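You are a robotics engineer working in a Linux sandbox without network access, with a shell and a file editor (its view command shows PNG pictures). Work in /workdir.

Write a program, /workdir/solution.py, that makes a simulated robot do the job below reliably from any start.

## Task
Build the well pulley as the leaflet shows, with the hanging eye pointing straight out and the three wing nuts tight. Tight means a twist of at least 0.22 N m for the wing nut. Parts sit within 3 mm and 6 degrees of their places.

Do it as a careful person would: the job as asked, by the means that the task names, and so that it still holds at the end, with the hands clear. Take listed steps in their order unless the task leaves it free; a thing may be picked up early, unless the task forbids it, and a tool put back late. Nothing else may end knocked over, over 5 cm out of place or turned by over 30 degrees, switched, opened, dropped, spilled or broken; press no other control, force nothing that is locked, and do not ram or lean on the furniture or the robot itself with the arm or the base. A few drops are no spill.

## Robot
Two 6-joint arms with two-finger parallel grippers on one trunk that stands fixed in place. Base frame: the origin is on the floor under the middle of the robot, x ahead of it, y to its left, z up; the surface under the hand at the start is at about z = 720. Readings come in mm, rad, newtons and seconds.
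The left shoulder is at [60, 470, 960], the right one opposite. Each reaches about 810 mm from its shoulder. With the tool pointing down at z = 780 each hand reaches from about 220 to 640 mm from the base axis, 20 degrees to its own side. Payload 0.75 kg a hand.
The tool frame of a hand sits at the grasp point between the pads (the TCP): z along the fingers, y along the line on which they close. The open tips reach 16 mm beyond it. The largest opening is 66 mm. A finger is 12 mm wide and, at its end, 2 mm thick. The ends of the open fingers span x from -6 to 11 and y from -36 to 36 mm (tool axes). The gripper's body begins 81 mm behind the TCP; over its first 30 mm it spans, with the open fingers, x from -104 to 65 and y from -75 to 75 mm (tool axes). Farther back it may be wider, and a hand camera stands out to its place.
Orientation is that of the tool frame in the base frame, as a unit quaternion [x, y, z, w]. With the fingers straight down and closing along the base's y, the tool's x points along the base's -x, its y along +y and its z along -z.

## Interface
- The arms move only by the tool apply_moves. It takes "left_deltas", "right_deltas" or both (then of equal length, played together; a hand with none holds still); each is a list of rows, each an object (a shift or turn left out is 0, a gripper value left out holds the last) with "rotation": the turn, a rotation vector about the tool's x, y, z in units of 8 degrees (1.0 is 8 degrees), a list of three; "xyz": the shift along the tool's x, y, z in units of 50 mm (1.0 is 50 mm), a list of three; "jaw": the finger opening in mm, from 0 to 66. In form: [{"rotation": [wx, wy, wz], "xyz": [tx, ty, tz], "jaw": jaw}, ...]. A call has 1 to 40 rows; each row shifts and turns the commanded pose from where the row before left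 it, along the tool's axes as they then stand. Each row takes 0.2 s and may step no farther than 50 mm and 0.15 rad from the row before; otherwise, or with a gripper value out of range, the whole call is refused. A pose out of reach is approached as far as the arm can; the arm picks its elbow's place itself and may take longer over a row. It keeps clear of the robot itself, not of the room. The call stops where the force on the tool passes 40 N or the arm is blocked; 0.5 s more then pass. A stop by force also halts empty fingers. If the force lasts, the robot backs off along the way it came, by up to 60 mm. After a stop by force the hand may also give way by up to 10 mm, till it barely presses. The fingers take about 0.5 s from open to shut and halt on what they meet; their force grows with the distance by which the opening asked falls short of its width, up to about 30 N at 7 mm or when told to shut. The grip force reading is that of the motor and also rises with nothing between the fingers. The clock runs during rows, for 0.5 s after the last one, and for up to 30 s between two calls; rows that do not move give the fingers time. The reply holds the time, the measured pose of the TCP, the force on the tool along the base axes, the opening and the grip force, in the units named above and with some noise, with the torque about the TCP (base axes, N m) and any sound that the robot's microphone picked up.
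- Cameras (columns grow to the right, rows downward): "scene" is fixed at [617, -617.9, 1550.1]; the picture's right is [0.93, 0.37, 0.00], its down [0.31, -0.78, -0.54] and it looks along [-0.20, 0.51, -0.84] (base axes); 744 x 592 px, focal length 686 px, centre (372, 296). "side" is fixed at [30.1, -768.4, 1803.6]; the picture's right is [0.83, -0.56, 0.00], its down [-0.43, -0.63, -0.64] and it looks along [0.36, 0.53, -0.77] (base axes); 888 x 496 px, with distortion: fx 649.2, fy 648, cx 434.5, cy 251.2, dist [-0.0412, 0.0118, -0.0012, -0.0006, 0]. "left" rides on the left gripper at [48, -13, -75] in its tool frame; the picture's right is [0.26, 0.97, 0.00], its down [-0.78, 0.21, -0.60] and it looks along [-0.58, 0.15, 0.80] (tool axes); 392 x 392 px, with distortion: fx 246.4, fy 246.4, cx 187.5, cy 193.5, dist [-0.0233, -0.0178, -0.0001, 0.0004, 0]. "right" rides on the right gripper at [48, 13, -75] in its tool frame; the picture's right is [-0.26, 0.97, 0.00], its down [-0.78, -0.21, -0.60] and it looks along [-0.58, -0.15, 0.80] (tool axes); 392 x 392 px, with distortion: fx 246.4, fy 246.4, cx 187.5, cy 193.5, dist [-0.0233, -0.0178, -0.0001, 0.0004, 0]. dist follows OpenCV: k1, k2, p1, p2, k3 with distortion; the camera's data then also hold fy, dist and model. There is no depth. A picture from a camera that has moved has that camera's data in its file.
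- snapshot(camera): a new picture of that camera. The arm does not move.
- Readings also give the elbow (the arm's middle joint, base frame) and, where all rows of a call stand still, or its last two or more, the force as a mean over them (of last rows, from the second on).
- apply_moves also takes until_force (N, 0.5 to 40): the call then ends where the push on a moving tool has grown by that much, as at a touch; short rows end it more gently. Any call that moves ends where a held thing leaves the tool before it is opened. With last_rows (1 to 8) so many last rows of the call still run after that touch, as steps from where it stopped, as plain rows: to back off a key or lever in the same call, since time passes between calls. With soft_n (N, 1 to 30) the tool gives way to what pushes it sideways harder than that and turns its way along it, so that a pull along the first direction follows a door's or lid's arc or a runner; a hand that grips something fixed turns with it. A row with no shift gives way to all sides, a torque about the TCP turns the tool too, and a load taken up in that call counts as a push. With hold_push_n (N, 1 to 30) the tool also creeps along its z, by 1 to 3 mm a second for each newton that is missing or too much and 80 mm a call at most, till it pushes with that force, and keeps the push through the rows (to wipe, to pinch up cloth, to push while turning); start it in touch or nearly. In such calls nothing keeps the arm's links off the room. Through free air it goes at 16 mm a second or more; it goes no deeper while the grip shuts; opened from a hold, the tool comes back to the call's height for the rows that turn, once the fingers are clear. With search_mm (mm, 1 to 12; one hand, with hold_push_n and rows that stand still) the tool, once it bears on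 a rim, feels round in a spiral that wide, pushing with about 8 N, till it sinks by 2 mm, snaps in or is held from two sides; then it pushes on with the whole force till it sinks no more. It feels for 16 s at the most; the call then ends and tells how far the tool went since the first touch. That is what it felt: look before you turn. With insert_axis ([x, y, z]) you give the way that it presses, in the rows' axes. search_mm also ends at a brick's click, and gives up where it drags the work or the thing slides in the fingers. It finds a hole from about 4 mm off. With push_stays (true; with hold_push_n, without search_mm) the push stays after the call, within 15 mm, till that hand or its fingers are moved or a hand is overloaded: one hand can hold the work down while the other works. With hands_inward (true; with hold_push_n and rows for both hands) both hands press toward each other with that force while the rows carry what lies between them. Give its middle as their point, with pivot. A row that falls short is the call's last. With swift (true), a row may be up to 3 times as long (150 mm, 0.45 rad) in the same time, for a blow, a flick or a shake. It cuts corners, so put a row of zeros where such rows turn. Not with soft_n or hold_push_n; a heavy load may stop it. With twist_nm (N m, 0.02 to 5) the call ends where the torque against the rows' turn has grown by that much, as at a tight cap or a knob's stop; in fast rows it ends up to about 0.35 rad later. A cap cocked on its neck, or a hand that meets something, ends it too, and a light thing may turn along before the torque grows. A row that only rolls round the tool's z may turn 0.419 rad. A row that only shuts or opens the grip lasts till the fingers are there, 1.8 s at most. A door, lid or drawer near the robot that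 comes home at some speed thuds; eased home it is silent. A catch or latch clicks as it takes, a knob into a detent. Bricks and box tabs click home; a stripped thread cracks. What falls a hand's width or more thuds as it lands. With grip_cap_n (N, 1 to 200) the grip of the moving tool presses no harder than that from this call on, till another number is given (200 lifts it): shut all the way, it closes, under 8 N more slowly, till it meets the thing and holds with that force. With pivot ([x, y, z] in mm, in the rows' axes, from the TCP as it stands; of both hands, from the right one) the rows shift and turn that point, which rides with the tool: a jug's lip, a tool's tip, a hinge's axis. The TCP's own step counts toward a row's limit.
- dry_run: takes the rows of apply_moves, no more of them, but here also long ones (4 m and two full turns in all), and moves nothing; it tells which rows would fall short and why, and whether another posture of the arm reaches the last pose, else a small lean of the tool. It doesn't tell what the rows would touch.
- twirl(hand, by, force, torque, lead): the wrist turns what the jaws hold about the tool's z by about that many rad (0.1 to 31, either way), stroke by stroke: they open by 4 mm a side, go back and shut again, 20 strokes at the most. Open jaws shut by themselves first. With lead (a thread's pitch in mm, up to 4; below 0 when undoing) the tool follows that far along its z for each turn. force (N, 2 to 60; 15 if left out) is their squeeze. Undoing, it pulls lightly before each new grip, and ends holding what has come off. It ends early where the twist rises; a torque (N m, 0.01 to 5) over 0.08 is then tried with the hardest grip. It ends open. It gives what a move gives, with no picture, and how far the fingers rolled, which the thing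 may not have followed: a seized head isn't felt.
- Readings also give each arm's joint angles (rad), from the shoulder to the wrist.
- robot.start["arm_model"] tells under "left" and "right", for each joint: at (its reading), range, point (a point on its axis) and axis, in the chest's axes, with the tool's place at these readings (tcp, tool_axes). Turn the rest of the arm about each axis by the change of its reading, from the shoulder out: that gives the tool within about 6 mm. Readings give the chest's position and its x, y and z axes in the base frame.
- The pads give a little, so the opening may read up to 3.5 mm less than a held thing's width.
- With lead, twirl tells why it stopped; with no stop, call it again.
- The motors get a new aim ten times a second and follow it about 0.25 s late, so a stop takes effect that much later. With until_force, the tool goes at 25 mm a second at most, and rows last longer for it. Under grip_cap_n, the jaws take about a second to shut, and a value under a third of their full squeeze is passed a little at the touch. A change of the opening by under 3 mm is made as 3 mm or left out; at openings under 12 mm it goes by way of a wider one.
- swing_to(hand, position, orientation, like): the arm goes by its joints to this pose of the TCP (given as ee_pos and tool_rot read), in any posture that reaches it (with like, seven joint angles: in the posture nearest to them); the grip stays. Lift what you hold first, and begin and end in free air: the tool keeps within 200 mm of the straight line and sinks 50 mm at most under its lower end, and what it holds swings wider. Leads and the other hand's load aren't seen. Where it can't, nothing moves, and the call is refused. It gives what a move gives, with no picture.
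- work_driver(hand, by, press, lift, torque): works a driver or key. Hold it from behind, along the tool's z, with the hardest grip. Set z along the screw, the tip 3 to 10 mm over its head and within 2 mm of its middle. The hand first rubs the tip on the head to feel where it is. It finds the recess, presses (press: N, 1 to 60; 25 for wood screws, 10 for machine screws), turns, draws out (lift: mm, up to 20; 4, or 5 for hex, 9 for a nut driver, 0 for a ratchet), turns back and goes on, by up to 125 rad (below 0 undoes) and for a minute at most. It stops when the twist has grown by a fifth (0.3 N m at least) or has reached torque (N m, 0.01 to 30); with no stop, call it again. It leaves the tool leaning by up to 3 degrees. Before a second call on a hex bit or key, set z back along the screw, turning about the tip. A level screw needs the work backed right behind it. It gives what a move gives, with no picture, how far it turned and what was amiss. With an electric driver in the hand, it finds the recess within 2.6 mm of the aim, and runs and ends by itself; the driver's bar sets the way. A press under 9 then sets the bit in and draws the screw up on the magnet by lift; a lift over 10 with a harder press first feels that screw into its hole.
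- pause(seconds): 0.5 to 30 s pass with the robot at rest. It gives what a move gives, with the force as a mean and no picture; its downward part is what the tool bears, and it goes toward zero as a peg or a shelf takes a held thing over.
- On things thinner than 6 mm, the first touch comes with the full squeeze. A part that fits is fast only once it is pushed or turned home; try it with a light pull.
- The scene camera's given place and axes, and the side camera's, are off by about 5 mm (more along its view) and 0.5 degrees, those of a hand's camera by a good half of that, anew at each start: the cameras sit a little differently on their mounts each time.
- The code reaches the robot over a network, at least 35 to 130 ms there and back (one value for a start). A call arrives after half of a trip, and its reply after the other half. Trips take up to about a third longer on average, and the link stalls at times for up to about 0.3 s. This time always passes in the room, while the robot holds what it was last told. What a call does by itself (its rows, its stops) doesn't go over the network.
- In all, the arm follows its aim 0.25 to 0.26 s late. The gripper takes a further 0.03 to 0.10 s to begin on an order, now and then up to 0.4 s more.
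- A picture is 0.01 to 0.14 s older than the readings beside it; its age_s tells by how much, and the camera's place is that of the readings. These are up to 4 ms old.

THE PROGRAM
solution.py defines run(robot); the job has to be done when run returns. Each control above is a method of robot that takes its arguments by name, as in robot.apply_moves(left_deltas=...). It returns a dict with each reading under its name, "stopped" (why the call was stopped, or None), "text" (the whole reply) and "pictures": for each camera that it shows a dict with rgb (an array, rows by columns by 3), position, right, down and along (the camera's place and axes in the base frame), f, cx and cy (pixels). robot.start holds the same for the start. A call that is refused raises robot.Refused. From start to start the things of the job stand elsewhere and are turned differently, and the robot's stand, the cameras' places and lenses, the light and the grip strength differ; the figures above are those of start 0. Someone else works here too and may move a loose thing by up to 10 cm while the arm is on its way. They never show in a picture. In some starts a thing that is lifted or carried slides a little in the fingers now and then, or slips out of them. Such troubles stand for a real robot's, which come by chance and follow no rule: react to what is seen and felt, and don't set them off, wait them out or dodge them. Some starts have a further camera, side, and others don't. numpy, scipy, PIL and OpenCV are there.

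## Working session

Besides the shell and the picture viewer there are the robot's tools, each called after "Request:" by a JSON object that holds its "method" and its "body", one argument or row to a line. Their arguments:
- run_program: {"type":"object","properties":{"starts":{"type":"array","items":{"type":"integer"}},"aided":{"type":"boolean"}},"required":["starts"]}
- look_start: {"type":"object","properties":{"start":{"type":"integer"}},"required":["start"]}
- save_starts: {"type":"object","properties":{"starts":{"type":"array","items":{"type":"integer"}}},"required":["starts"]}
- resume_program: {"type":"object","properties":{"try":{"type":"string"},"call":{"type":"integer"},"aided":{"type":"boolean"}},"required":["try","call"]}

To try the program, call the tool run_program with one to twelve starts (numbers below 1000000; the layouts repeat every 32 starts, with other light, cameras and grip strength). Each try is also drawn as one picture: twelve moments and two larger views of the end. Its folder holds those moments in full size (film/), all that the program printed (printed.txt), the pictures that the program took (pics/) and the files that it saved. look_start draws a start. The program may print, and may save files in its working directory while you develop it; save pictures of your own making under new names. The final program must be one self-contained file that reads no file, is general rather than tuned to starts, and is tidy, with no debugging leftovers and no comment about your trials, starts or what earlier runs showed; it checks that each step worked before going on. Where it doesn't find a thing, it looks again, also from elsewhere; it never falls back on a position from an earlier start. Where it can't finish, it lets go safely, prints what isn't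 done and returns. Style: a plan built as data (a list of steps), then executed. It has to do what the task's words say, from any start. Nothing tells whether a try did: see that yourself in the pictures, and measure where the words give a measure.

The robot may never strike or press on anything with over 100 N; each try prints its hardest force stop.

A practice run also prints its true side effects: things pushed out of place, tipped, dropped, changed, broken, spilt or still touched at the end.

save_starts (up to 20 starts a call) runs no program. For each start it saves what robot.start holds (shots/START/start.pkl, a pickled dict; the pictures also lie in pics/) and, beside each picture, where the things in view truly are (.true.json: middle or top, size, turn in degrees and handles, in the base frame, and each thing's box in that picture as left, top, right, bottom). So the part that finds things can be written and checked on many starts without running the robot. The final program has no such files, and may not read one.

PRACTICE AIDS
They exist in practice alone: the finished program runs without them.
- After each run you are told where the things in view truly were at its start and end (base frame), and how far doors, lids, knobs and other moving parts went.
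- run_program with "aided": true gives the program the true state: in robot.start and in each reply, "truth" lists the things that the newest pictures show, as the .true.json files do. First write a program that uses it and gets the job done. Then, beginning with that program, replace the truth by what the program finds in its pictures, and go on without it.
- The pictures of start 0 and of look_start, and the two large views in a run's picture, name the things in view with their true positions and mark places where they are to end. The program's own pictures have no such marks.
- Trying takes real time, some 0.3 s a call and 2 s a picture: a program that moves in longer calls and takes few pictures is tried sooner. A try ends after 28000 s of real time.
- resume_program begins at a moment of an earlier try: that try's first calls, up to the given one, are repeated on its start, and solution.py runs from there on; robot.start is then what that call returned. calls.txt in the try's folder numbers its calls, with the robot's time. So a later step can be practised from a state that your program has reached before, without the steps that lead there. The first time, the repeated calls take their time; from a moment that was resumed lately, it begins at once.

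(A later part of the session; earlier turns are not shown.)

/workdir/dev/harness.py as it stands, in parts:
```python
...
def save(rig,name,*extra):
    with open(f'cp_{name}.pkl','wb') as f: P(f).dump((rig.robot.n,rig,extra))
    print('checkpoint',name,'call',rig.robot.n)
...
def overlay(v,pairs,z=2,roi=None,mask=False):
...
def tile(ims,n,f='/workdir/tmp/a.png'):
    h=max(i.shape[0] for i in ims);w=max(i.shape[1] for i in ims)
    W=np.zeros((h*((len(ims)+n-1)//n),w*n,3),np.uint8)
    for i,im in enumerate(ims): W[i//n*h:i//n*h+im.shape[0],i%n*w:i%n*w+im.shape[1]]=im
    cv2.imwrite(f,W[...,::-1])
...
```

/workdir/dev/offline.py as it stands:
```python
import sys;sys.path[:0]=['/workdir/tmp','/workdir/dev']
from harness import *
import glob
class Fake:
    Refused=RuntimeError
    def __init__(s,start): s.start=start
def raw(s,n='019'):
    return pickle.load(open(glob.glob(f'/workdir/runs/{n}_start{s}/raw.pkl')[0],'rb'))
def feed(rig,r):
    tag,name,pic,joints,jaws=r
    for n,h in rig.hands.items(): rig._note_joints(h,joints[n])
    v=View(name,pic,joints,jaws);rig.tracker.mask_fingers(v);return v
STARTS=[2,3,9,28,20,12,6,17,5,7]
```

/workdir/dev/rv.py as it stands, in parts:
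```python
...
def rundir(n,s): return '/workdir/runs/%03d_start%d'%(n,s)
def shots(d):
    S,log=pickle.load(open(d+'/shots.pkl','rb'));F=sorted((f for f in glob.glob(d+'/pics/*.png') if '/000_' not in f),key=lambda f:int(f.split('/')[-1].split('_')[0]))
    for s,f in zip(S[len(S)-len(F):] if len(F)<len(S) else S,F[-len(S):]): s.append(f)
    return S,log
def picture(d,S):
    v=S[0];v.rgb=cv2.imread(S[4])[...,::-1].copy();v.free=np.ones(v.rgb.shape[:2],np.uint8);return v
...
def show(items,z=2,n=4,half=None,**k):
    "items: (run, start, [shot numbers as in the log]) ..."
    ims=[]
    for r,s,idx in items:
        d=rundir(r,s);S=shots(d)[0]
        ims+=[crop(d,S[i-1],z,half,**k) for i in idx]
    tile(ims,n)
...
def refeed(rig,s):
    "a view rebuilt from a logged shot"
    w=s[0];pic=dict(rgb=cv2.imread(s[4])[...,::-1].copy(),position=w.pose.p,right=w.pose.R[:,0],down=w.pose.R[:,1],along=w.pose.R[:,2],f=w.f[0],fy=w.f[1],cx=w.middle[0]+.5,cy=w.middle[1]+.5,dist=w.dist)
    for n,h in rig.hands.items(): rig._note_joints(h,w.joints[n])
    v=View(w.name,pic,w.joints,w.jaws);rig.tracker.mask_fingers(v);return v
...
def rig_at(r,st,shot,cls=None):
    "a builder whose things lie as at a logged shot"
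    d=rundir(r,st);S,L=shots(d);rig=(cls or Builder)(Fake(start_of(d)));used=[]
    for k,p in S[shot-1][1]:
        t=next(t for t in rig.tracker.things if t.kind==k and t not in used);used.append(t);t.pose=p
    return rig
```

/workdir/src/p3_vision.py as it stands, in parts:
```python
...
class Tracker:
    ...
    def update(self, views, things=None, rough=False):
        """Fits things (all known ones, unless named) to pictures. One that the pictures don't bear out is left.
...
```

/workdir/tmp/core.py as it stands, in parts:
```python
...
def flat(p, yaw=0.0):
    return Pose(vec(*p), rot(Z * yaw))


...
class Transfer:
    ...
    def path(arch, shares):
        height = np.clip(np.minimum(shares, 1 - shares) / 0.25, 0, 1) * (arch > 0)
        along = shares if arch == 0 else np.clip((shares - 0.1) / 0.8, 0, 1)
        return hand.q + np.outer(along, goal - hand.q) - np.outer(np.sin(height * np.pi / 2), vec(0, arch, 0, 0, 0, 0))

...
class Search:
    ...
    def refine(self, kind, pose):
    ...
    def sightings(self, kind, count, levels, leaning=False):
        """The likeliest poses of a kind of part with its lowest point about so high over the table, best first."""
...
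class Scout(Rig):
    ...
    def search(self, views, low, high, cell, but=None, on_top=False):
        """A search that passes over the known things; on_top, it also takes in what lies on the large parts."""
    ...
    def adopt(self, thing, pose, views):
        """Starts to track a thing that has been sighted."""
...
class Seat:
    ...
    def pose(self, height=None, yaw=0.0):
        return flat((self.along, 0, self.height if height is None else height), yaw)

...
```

```bash
cd /workdir; grep -c "" runs/02[013]*/log.txt | wc -l; grep -H "TROUBLE" runs/02[013]*/log.txt | grep -v "no grip\|nowhere" | cut -c6-150 | awk '{print}' | head -70
```

```text
16
020_start21/log.txt:[122|34] TROUBLE  the right hand stopped: stopped in row 10 (right hand): the held thing left the tool; the commanded pose is
020_start21/log.txt:[477|102] TROUBLE  the eye is not seen on its seat t763 cpu61
020_start21/log.txt:[648|135] TROUBLE  the fingers shut to 7.0 mm on the nut t1028 cpu72
020_start21/log.txt:[656|138] TROUBLE  the nut is not where it was seen t1046 cpu74
020_start21/log.txt:[662|141] TROUBLE  the nut is not where it was seen t1061 cpu76
020_start21/log.txt:[668|144] TROUBLE  the nut is not where it was seen t1077 cpu78
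020_start21/log.txt:[674|147] TROUBLE  the nut is not where it was seen t1092 cpu79
020_start21/log.txt:[680|150] TROUBLE  the nut is not where it was seen t1107 cpu81
020_start21/log.txt:[686|153] TROUBLE  the nut is not where it was seen t1123 cpu83
020_start3/log.txt:[459|106] TROUBLE  the eye is not seen on its seat t756 cpu65
020_start3/log.txt:[777|168] TROUBLE  the right hand stopped: stopped in row 1 (right hand): the held thing left the tool; the commanded pose is 
020_start3/log.txt:[834|175] TROUBLE  the right hand stopped: stopped in row 3 (right hand): the held thing left the tool; the commanded pose is 
020_start3/log.txt:[895|183] TROUBLE  the right hand stopped: stopped in row 3 (right hand): the held thing left the tool; the commanded pose is 
020_start3/log.txt:[1022|195] TROUBLE  the pulley is not where it was seen t1568 cpu95
020_start3/log.txt:[1079|220] TROUBLE  the nut is not where it was seen t1744 cpu106
020_start3/log.txt:[1089|225] TROUBLE  the nut is not where it was seen t1764 cpu108
020_start3/log.txt:[1099|230] TROUBLE  the nut is not where it was seen t1783 cpu111
020_start4/log.txt:[62|23] TROUBLE  the right hand stopped: stopped in row 5 (right hand): the force on the tool passed its limit at 40 N (the re
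020_start4/log.txt:[655|146] TROUBLE  the nut is not where it was seen t996 cpu70
020_start4/log.txt:[661|149] TROUBLE  the nut is not where it was seen t1010 cpu72
020_start4/log.txt:[667|152] TROUBLE  the nut is not where it was seen t1024 cpu74
020_start4/log.txt:[673|155] TROUBLE  the nut is not where it was seen t1038 cpu76
020_start4/log.txt:[679|158] TROUBLE  the nut is not where it was seen t1052 cpu78
020_start4/log.txt:[685|161] TROUBLE  the nut is not where it was seen t1066 cpu80
020_start4/log.txt:[691|164] TROUBLE  the nut is not where it was seen t1080 cpu81
021_start12/log.txt:[474|96] TROUBLE  the fingers met something on their way to the sleeve t653 cpu58
021_start12/log.txt:[526|107] TROUBLE  the studded strap is not where it was seen t747 cpu62
021_start12/log.txt:[573|118] TROUBLE  the left hand stopped: stopped in row 9 (left hand): the arm was blocked (hand on the other arm); the comm
021_start12/log.txt:[585|121] TROUBLE  row 7 steps farther than a row can; nothing moved t902 cpu67
021_start12/log.txt:[586|121] TROUBLE  row 7 steps farther than a row can; nothing moved t905 cpu67
021_start12/log.txt:[592|123] TROUBLE  row 4 steps farther than a row can; nothing moved t917 cpu68
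021_start12/log.txt:[592|123] TROUBLE  row 4 steps farther than a row can; nothing moved t917 cpu68
021_start12/log.txt:[593|123] TROUBLE  row 4 steps farther than a row can; nothing moved t925 cpu69
021_start12/log.txt:[593|123] TROUBLE  row 4 steps farther than a row can; nothing moved t925 cpu69
021_start12/log.txt:[593|123] TROUBLE  row 4 steps farther than a row can; nothing moved t925 cpu69
021_start20/log.txt:[93|33] TROUBLE  the studded strap is not where it was seen t229 cpu37
021_start20/log.txt:[267|73] TROUBLE  the studded strap is not where it was seen t539 cpu52
021_start20/log.txt:[373|97] TROUBLE  the studded strap is not where it was seen t710 cpu62
021_start20/log.txt:[573|141] TROUBLE  the studded strap is not where it was seen t1039 cpu75
021_start20/log.txt:[650|159] TROUBLE  the eye is not where it was seen t1182 cpu80
021_start21/log.txt:[100|32] TROUBLE  the right hand stopped: stopped in row 26 (right hand): the held thing left the tool; the commanded pose is
021_start3/log.txt:[624|135] TROUBLE  the nut is not where it was seen t992 cpu71
021_start3/log.txt:[783|170] TROUBLE  the nut is not where it was seen t1244 cpu85
021_start4/log.txt:[61|23] TROUBLE  the right hand stopped: stopped in row 5 (right hand): the force on the tool passed its limit at 40 N (the re
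021_start4/log.txt:[62|23] TROUBLE  the right hand stopped: stopped in row 11 (right hand): the arm was blocked; the commanded pose is now the me
021_start4/log.txt:[63|23] TROUBLE  the right hand stopped: stopped in row 11 (right hand): the arm was blocked; the commanded pose is now the me
021_start4/log.txt:[65|23] TROUBLE  the right hand stopped: stopped in row 7 (right hand): the force on the tool passed its limit at 40 N (the re
021_start4/log.txt:[75|27] TROUBLE  row 1 steps farther than a row can; nothing moved t190 cpu34
021_start4/log.txt:[75|27] TROUBLE  row 1 steps farther than a row can; nothing moved t190 cpu34
021_start4/log.txt:[75|27] TROUBLE  row 1 steps farther than a row can; nothing moved t190 cpu34
021_start4/log.txt:[75|27] TROUBLE  row 1 steps farther than a row can; nothing moved t190 cpu34
021_start4/log.txt:[75|27] TROUBLE  row 1 steps farther than a row can; nothing moved t190 cpu34
021_start4/log.txt:[75|27] TROUBLE  row 1 steps farther than a row can; nothing moved t190 cpu34
021_start4/log.txt:[76|27] TROUBLE  row 1 steps farther than a row can; nothing moved t199 cpu34
021_start4/log.txt:[77|27] TROUBLE  row 1 steps farther than a row can; nothing moved t202 cpu34
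021_start4/log.txt:[78|27] TROUBLE  row 1 steps farther than a row can; nothing moved t204 cpu35
023_start34/log.txt:[435|97] TROUBLE  the washer is not seen on its seat t736 cpu58
023_start35/log.txt:[997|199] TROUBLE  the nut took only 0.29 N m t1586 cpu89
023_start44/log.txt:[492|107] TROUBLE  the hand cannot bring the sleeve to its stud as it holds it t864 cpu62
023_start49/log.txt:[254|57] TROUBLE  the studded strap is not where it was seen t434 cpu48
023_start49/log.txt:[258|58] TROUBLE  the wheel has turned in the fingers t445 cpu49
023_start49/log.txt:[331|74] TROUBLE  the studded strap is not where it was seen t580 cpu60
023_start49/log.txt:[450|95] TROUBLE  the studded strap is not where it was seen t760 cpu74
023_start49/log.txt:[535|121] TROUBLE  the sleeve is not where it was seen t936 cpu84
023_start52/log.txt:[963|210] TROUBLE  the fingers shut to 0.0 mm on the nut t1628 cpu105
023_start53/log.txt:[234|53] TROUBLE  the left hand did not get there: stopped in row 8 (left hand): the held thing left the tool; the commanded 
023_start53/log.txt:[490|92] TROUBLE  the washer is not seen on its seat t708 cpu61
023_start68/log.txt:[382|77] TROUBLE  the washer is not seen on its seat t637 cpu55
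```

```bash
cd /workdir/dev; cat q5.py; cat q7.py | head -40
```

```text
from offline import *
from rv import rundir,shots,refeed,start_of
def rep(s,rig,views,st):
    try:
        rig.find_grounds(views);out=''
        for th in rig.tracker.things[:3]:
            out+=''.join(' | %s %.1f s%.2f'%((th.pose.p-t['centre'])[:2],wrap(th.pose.yaw/DEG-t['yaw'],180),th.support) for t in st.get('truth',[]) if KIND.get(t['name'],[0])[0]==th.kind)
        print(s,out or [t.pose.p.round() for t in rig.tracker.things[:3]])
    except Trouble as e: print(s,e,rig.mat.support,rig.parts_board.support,rig.wheel_board.support)
for s in STARTS:
    st,R,_=raw(s);rig=Builder(Fake(st));rep(s,rig,[feed(rig,r) for r in R[:12]],st)
for s in (20,21,4,12,3):
    d=rundir(21,s);S,L=shots(d);st=start_of(d);st['truth']=next(x['truth'] for n,k,kw,x in L if 'truth' in x);rig=Builder(Fake(st));rep(s,rig,[refeed(rig,x) for x in S[:12]],st)
from offline import *
from rv import rundir,shots,refeed,start_of
np.set_printoptions(precision=1,suppress=True,linewidth=200)
Arm.SPREAD[:6]=vec(1.5,1,1,4,2.5,4)*DEG;Arm.SPREAD[9:12]=6,4,2;Arm.SPREAD[1:3]=1.5*DEG
E=[]
def surveys():
    for s in STARTS:
        st,R,_=raw(s);rig=Builder(Fake(st));yield s,rig,[feed(rig,r) for r in R[:12]],st['truth']
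    for r,ss in ((21,(21,4)),(23,(53,68,35,44,52,34,38,49))):
      for s in ss:
        d=rundir(r,s);S,L=shots(d);st=start_of(d);T={}
        for n,k,kw,x in L[:30]:
            for t in x.get('truth',[]): T.setdefault(t['name'],t)
        rig=Builder(Fake(st));yield s,rig,[refeed(rig,x) for x in S[:12]],list(T.values())
if __name__=='__main__':
  for s,rig,V,T in surveys():
    for th in rig.tracker.things[:3]:
        t=[t for t in T if KIND.get(t['name'],[0])[0]==th.kind][0]
        rig.tracker.put(th,flat((*t['centre'][:2],TABLE),t['yaw']*DEG),(.3,.3,.1,.001,.001,.005))
    for h,b in (('right',rig.parts_board),('left',rig.wheel_board)):
        v=[x for x in V if x.name==h];rig.tracker.update(v,[b],True);rig.tracker.update(v,[b,rig.mat])
        e=rig.hands[h].errors;E.append(e.copy())
  E=np.array(E);np.save("../tmp/E.npy",E);r=np.sqrt((E**2).mean(0));print('rms',r[:9]/DEG,r[9:12],r[12:14]/DEG,r[14:16],r[22:25],r[25:]/DEG)
```

```bash
cd /workdir/dev; cat > t.py <<'E'
from rv import *
d=rundir(23,44);S,L=shots(d)
for shotsl,c in (((87,88),(557,-4,742)),((89,90,91),(557,-4,742)),((111,112),(575,-25,742)),((113,114,115),(575,-25,742))):
    rig=rig_at(23,44,86);th=rig.all('sleeve')[0];T=rig.tracker
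    views=[refeed(rig,S[i-1]) for i in shotsl]
    P={id(v):S[i-1][0].pose for v,i in zip(views,shotsl)}
    for v in views: v.pose=P[id(v)]
    T.cov*=0
    old=T.aim
    def aim(v,old=old,P=P): t=old(v);v.pose=P[id(v)];return t
    T.aim=aim
    c=vec(*c)
    se=rig.search(views,c-23,c+23,.75,th)
    for f in se.sightings('sleeve',4,[1,6],leaning=True):
        rig.adopt(th,f.pose,views);T.update(views,[th])
        print(shotsl,f.pose.out(th.shape.centre),'t%.0f m%.2f s%.2f'%(f.pose.tilt/DEG,f.merit,th.support))
    p=flat(c-Z*17+vec(0,-6 if c[0]<560 else -1,0))
    f=se.refine('sleeve',p);rig.adopt(th,f.pose,views);T.update(views,[th]);print('  true',f.pose.out(th.shape.centre),'t%.0f m%.2f s%.2f'%(f.pose.tilt/DEG,f.merit,th.support))
show([(23,44,[87,88,111,112,113,114,115,103])],z=3,n=4,half=180,kind='sleeve',pairs=False) if 0 else None
ims=[]
for i,c in [(87,(557,-8,742)),(88,(557,-8,742)),(89,(557,-8,742)),(91,(557,-8,742))]+[(i,(575,-25,742)) for i in (111,112,113,115)]:
    v=picture(d,S[i-1]);ims.append(overlay(v,[],3,(c,170)))
tile(ims,4)
E
python3 t.py
```

```text
(87, 88) [550.1  -8.1 744.7] t18 m0.17 s0.37
(87, 88) [580.5 -30.4 741. ] t99 m0.03 s0.38
(87, 88) [569.9  -6.6 739.9] t77 m0.02 s0.42
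(87, 88) [580.9  10.5 733.6] t101 m-0.05 s0.32
  true [556.2  -8.4 742.5] t4 m0.13 s0.83
(89, 90, 91) [549.1  -8.  740. ] t19 m0.19 s0.34
(89, 90, 91) [570.1  -6.1 740.1] t76 m0.03 s0.38
(89, 90, 91) [581.3 -29.5 734. ] t89 m-0.02 s0.32
(89, 90, 91) [570.2   9.2 738.7] t77 m-0.05 s0.22
  true [556.2  -8.9 741.9] t6 m0.13 s0.83
(111, 112) [583.2 -37.7 733.4] t94 m0.17 s0.69
(111, 112) [568.4 -25.4 739.7] t18 m0.16 s0.37
(111, 112) [565.3 -38.7 733.4] t97 m0.05 s0.52
(111, 112) [598.3 -17.6 738.3] t105 m-0.01 s0.42
  true [574.6 -24.9 743.4] t1 m0.14 s0.78
(113, 114, 115) [583.1 -37.8 733.6] t92 m0.20 s0.66
(113, 114, 115) [568.3 -25.5 739.5] t19 m0.20 s0.36
(113, 114, 115) [565.2 -38.6 734.9] t96 m0.06 s0.50
(113, 114, 115) [598.9  -0.4 739. ] t74 m-0.01 s0.54
  true [574.7 -24.9 743. ] t2 m0.16 s0.84
```

View /workdir/tmp/a.png

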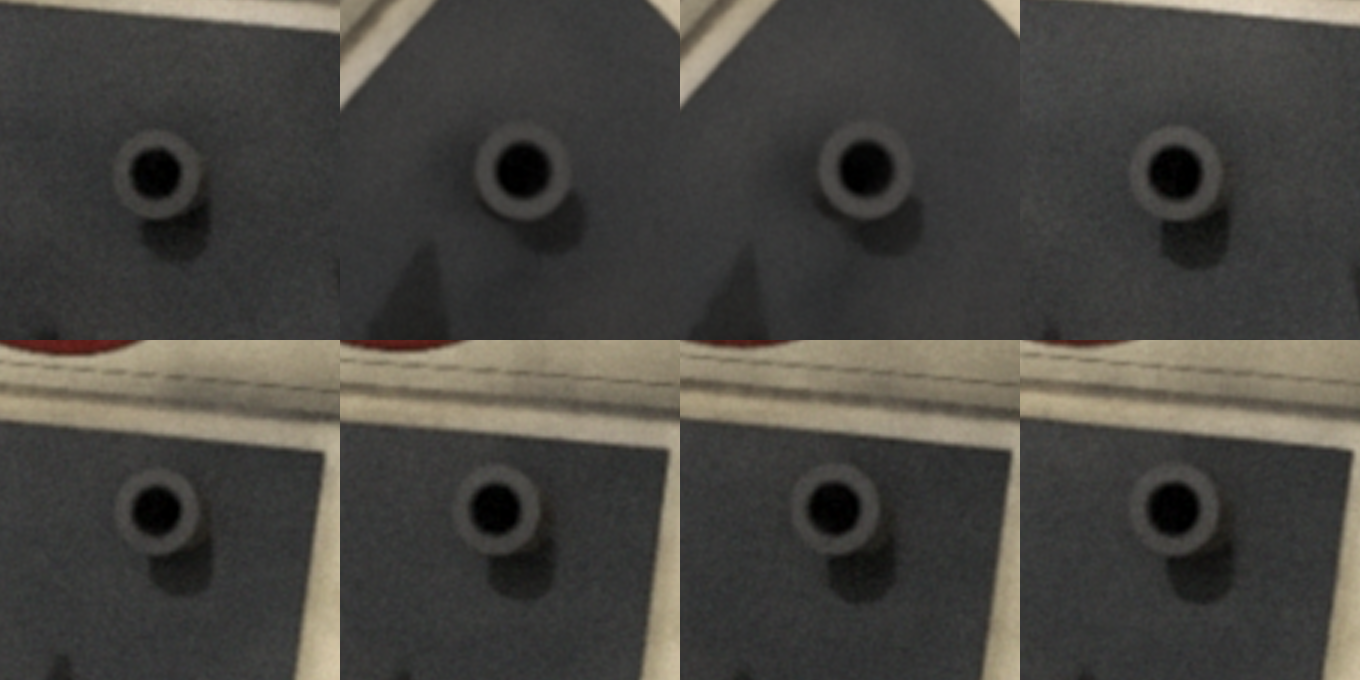

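```bash
cd /workdir; python3 - <<'E'
from PIL import Image
im=Image.open('runs/023_start34/film.png');print(im.size);im.thumbnail((1500,1500));im.save('tmp/a.png')
import pickle,sys
sys.path[:0]=['tmp','dev']
from rv import *
S,L=shots(rundir(23,34));last=None
for n,k,kw,x in L:
    for t in x.get('truth',[]):
        if 'seat' in t['name']:
            c=(t['centre'],t.get('size'),t.get('yaw'))
            if c!=last: print(n,x['time'],c)
            last=c
E
```

```text
(1280, 1000)
```

View /workdir/tmp/a.png

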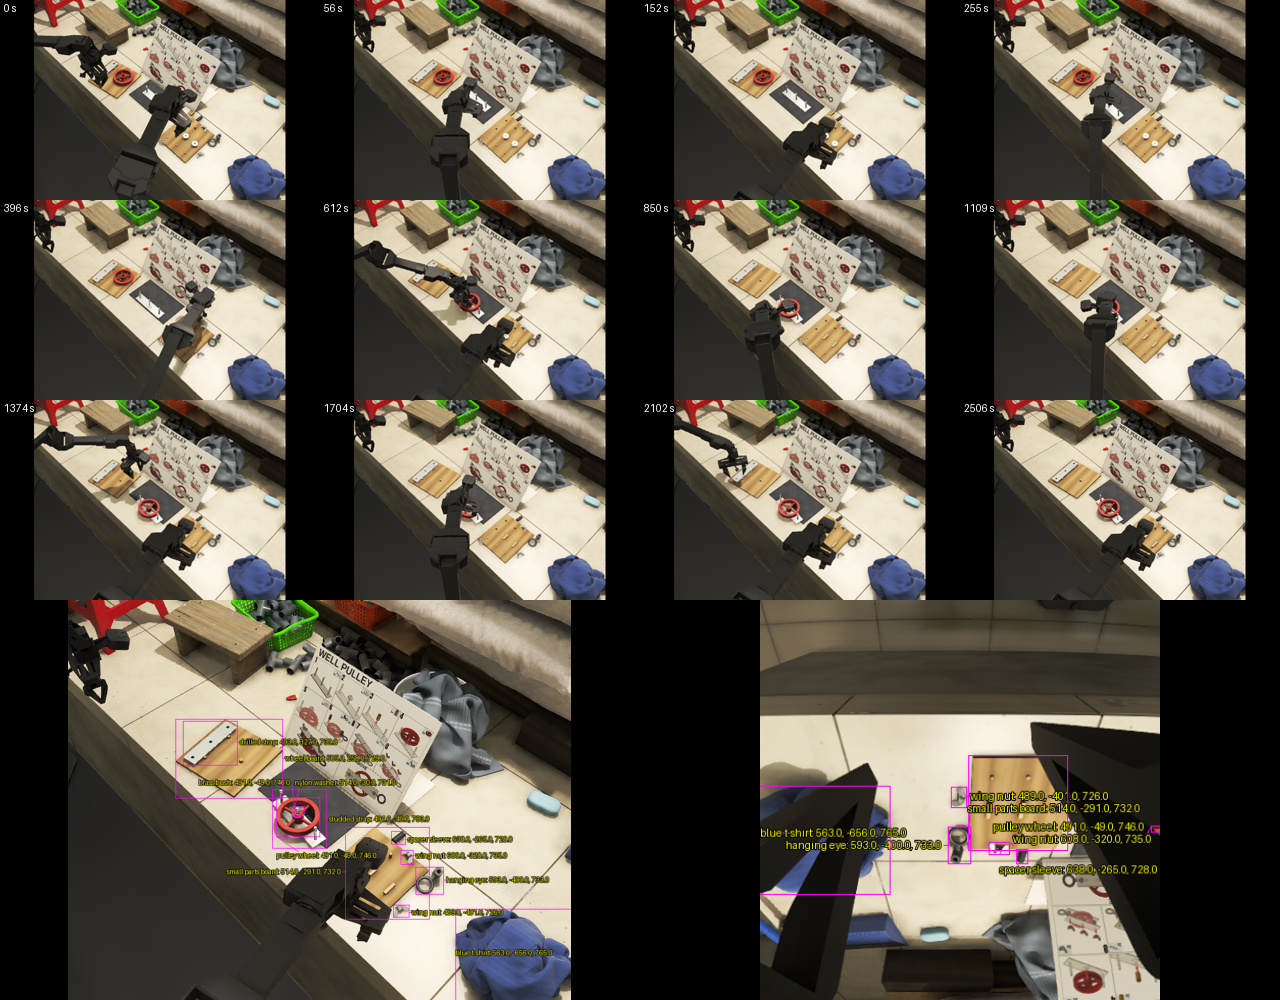

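```bash
cd /workdir; ls runs/023_start34/film; python3 - <<'E'
import cv2,glob,numpy as np
F=sorted(glob.glob('runs/023_start34/film/*.png'))
ims=[cv2.imread(f) for f in F];print([i.shape for i in ims][:3])
ims=[i[:230,60:440] for i in ims[:12]]
cv2.imwrite('tmp/a.png',np.vstack([np.hstack(ims[i:i+4]) for i in (0,4,8)]))
E
grep -n "raster\|TROUBLE\|SOUND" runs/023_start34/log.txt | cut -c1-120 | head -40
```

```text
00_0s.png
01_56s.png
02_152s.png
03_255s.png
04_396s.png
05_612s.png
06_850s.png
07_1109s.png
08_1374s.png
09_1704s.png
10_2102s.png
11_2506s.png
[(400, 640, 3), (400, 640, 3), (400, 640, 3)]
1:[0|0]  raster 0
3:[37|17]  raster 1
73:[435|97] TROUBLE  the washer is not seen on its seat t736 cpu58
84:[489|121] TROUBLE  no grip takes the washer to its stud t897 cpu68
94:[562|153]  raster 1
103:[629|182] TROUBLE  no grip takes the washer to its stud t1322 cpu96
109:[672|199]  raster 1
115:[742|231]  raster 2
118:[788|253] TROUBLE  the washer is nowhere to be seen t1766 cpu134
122:[819|265]  raster 1
126:[866|287]  raster 2
129:[912|309] TROUBLE  the washer is nowhere to be seen t2115 cpu168
133:[942|321]  raster 1
141:[995|345] TROUBLE  no grip takes the washer to its stud t2367 cpu188
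152:[1037|364] TROUBLE  no grip takes the washer to its stud t2493 cpu194
```

View /workdir/tmp/a.png

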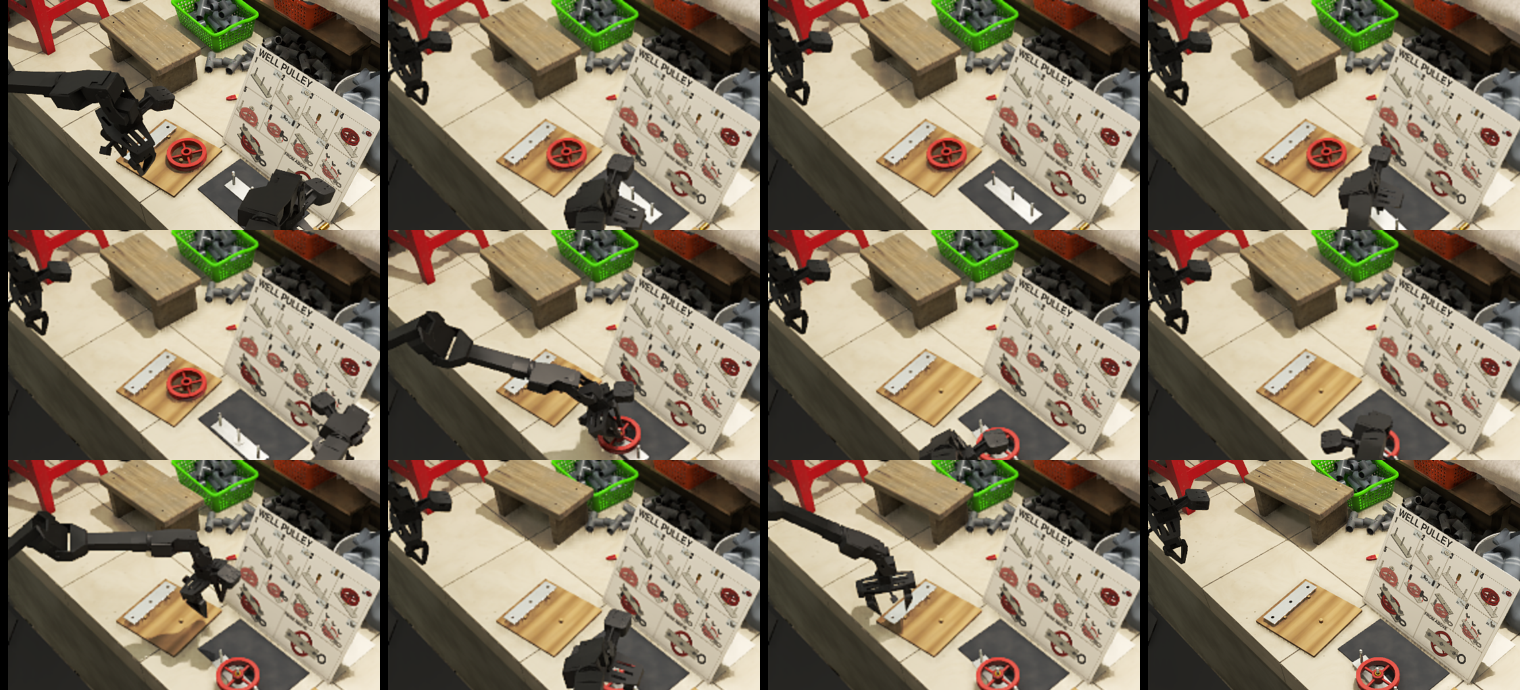

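```bash
cd /workdir/dev; cat > t.py <<'E'
from rv import *
S,L=shots(rundir(23,34))
for n,k,kw,x in L:
    if 1109<x.get('time',0)<1374 and 'left_deltas' in kw: print(n,x['time'],x['left_ee_pos'],x['left_ft_force'],x['stopped'])
print([(k,p.p) for k,p in S[170][1]][:4])
E
python3 t.py | cut -c1-120; sed -n 94,103p ../runs/023_start34/log.txt | cut -c1-120
```

```text
564 1133.9 [308.5, 423.1, 928.1] [1.1, 0.4, 4.1] None
566 1138.0 [446.1, 381.6, 925.7] [-9.0, 2.0, -1.3] None
568 1141.8 [382.1, 250.2, 931.0] [6.3, -4.0, -0.3] None
570 1145.6 [448.4, 192.2, 930.6] [-9.2, 4.7, -2.4] None
572 1149.5 [345.8, 43.4, 930.3] [-7.0, 10.2, -1.7] None
574 1151.1 [420.6, 64.6, 925.3] [2.0, -4.2, 2.4] None
576 1157.9 [279.2, 414.0, 1002.7] [6.4, -2.1, 1.5] None
590 1197.1 [575.5, 473.7, 767.0] [-11.7, -1.2, 2.6] None
592 1203.0 [595.1, 451.6, 765.8] [-13.0, -1.3, -1.0] None
594 1205.6 [593.0, 464.2, 771.4] [13.8, -4.0, -3.2] None
596 1212.3 [575.2, 513.3, 768.9] [7.9, 2.0, -5.2] None
598 1217.3 [603.9, 489.1, 781.0] [-13.1, -0.4, 2.1] None
600 1228.4 [499.9, 7.4, 808.6] [3.3, -3.9, 1.0] None
602 1237.4 [303.0, 400.3, 1008.0] [5.9, -2.5, 1.7] None
603 1239.0 [279.6, 415.4, 1002.7] [7.1, -2.6, 1.7] None
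609 1267.0 [499.7, 31.9, 822.0] [-13.3, 10.7, 1.2] None
610 1268.9 [492.5, 7.7, 793.1] [-11.8, 11.9, 1.6] None
612 1270.4 [492.3, 7.3, 792.4] [12.4, -12.2, -1.6] None
614 1277.9 [417.7, 298.2, 800.6] [-1.5, 1.6, 3.0] None
616 1283.0 [421.6, 328.5, 793.1] [7.8, -1.0, -2.4] None
618 1285.5 [418.0, 319.9, 797.5] [-0.2, 0.6, -5.3] None
620 1292.6 [416.1, 293.3, 799.3] [-5.9, 3.5, 1.4] None
622 1301.7 [443.7, 304.8, 793.5] [-8.7, 2.8, 2.2] None
623 1303.2 [445.1, 304.8, 794.1] [-4.1, 0.4, 1.6] None
625 1316.3 [532.4, 55.2, 883.0] [-5.3, 5.7, 0.1] None
626 1320.8 [512.3, 1.8, 798.1] [-11.9, 10.0, 0.7] None
628 1322.1 [509.9, 2.3, 795.4] [9.8, -8.1, -2.0] None
630 1325.6 [508.0, 2.4, 823.9] [-1.5, 1.3, -5.0] None
631 1327.1 [510.5, 1.4, 832.7] [8.4, -6.9, -3.5] None
632 1333.7 [436.0, -7.3, 851.9] [11.6, -13.8, -1.8] None
634 1342.2 [279.7, 412.8, 1005.5] [6.0, -3.0, 1.1] None
642 1373.7 [556.8, 116.5, 842.2] [-12.8, 8.7, 0.9] None
[('mat', array([562.1, -28.5, 720. ])), ('parts board', array([ 507.5, -294. ,  719.9])), ('wheel board', array([505.5, 
[562|153]  raster 1
[599|170]  inspect washer None
[613|175]  inspect washer None
[624|180]  inspect washer None
[629|182]  inspect washer [511 -32 733] y-5 t0 s0.75 TRUE[514 -30 731] y-32 t0
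[629|182]  plan 24 0.0s None
[629|182]  rearrange False
[629|182]  plan 1056 0.1s None
[629|182]  plan 24 0.0s None
[629|182] TROUBLE  no grip takes the washer to its stud t1322 cpu96
```

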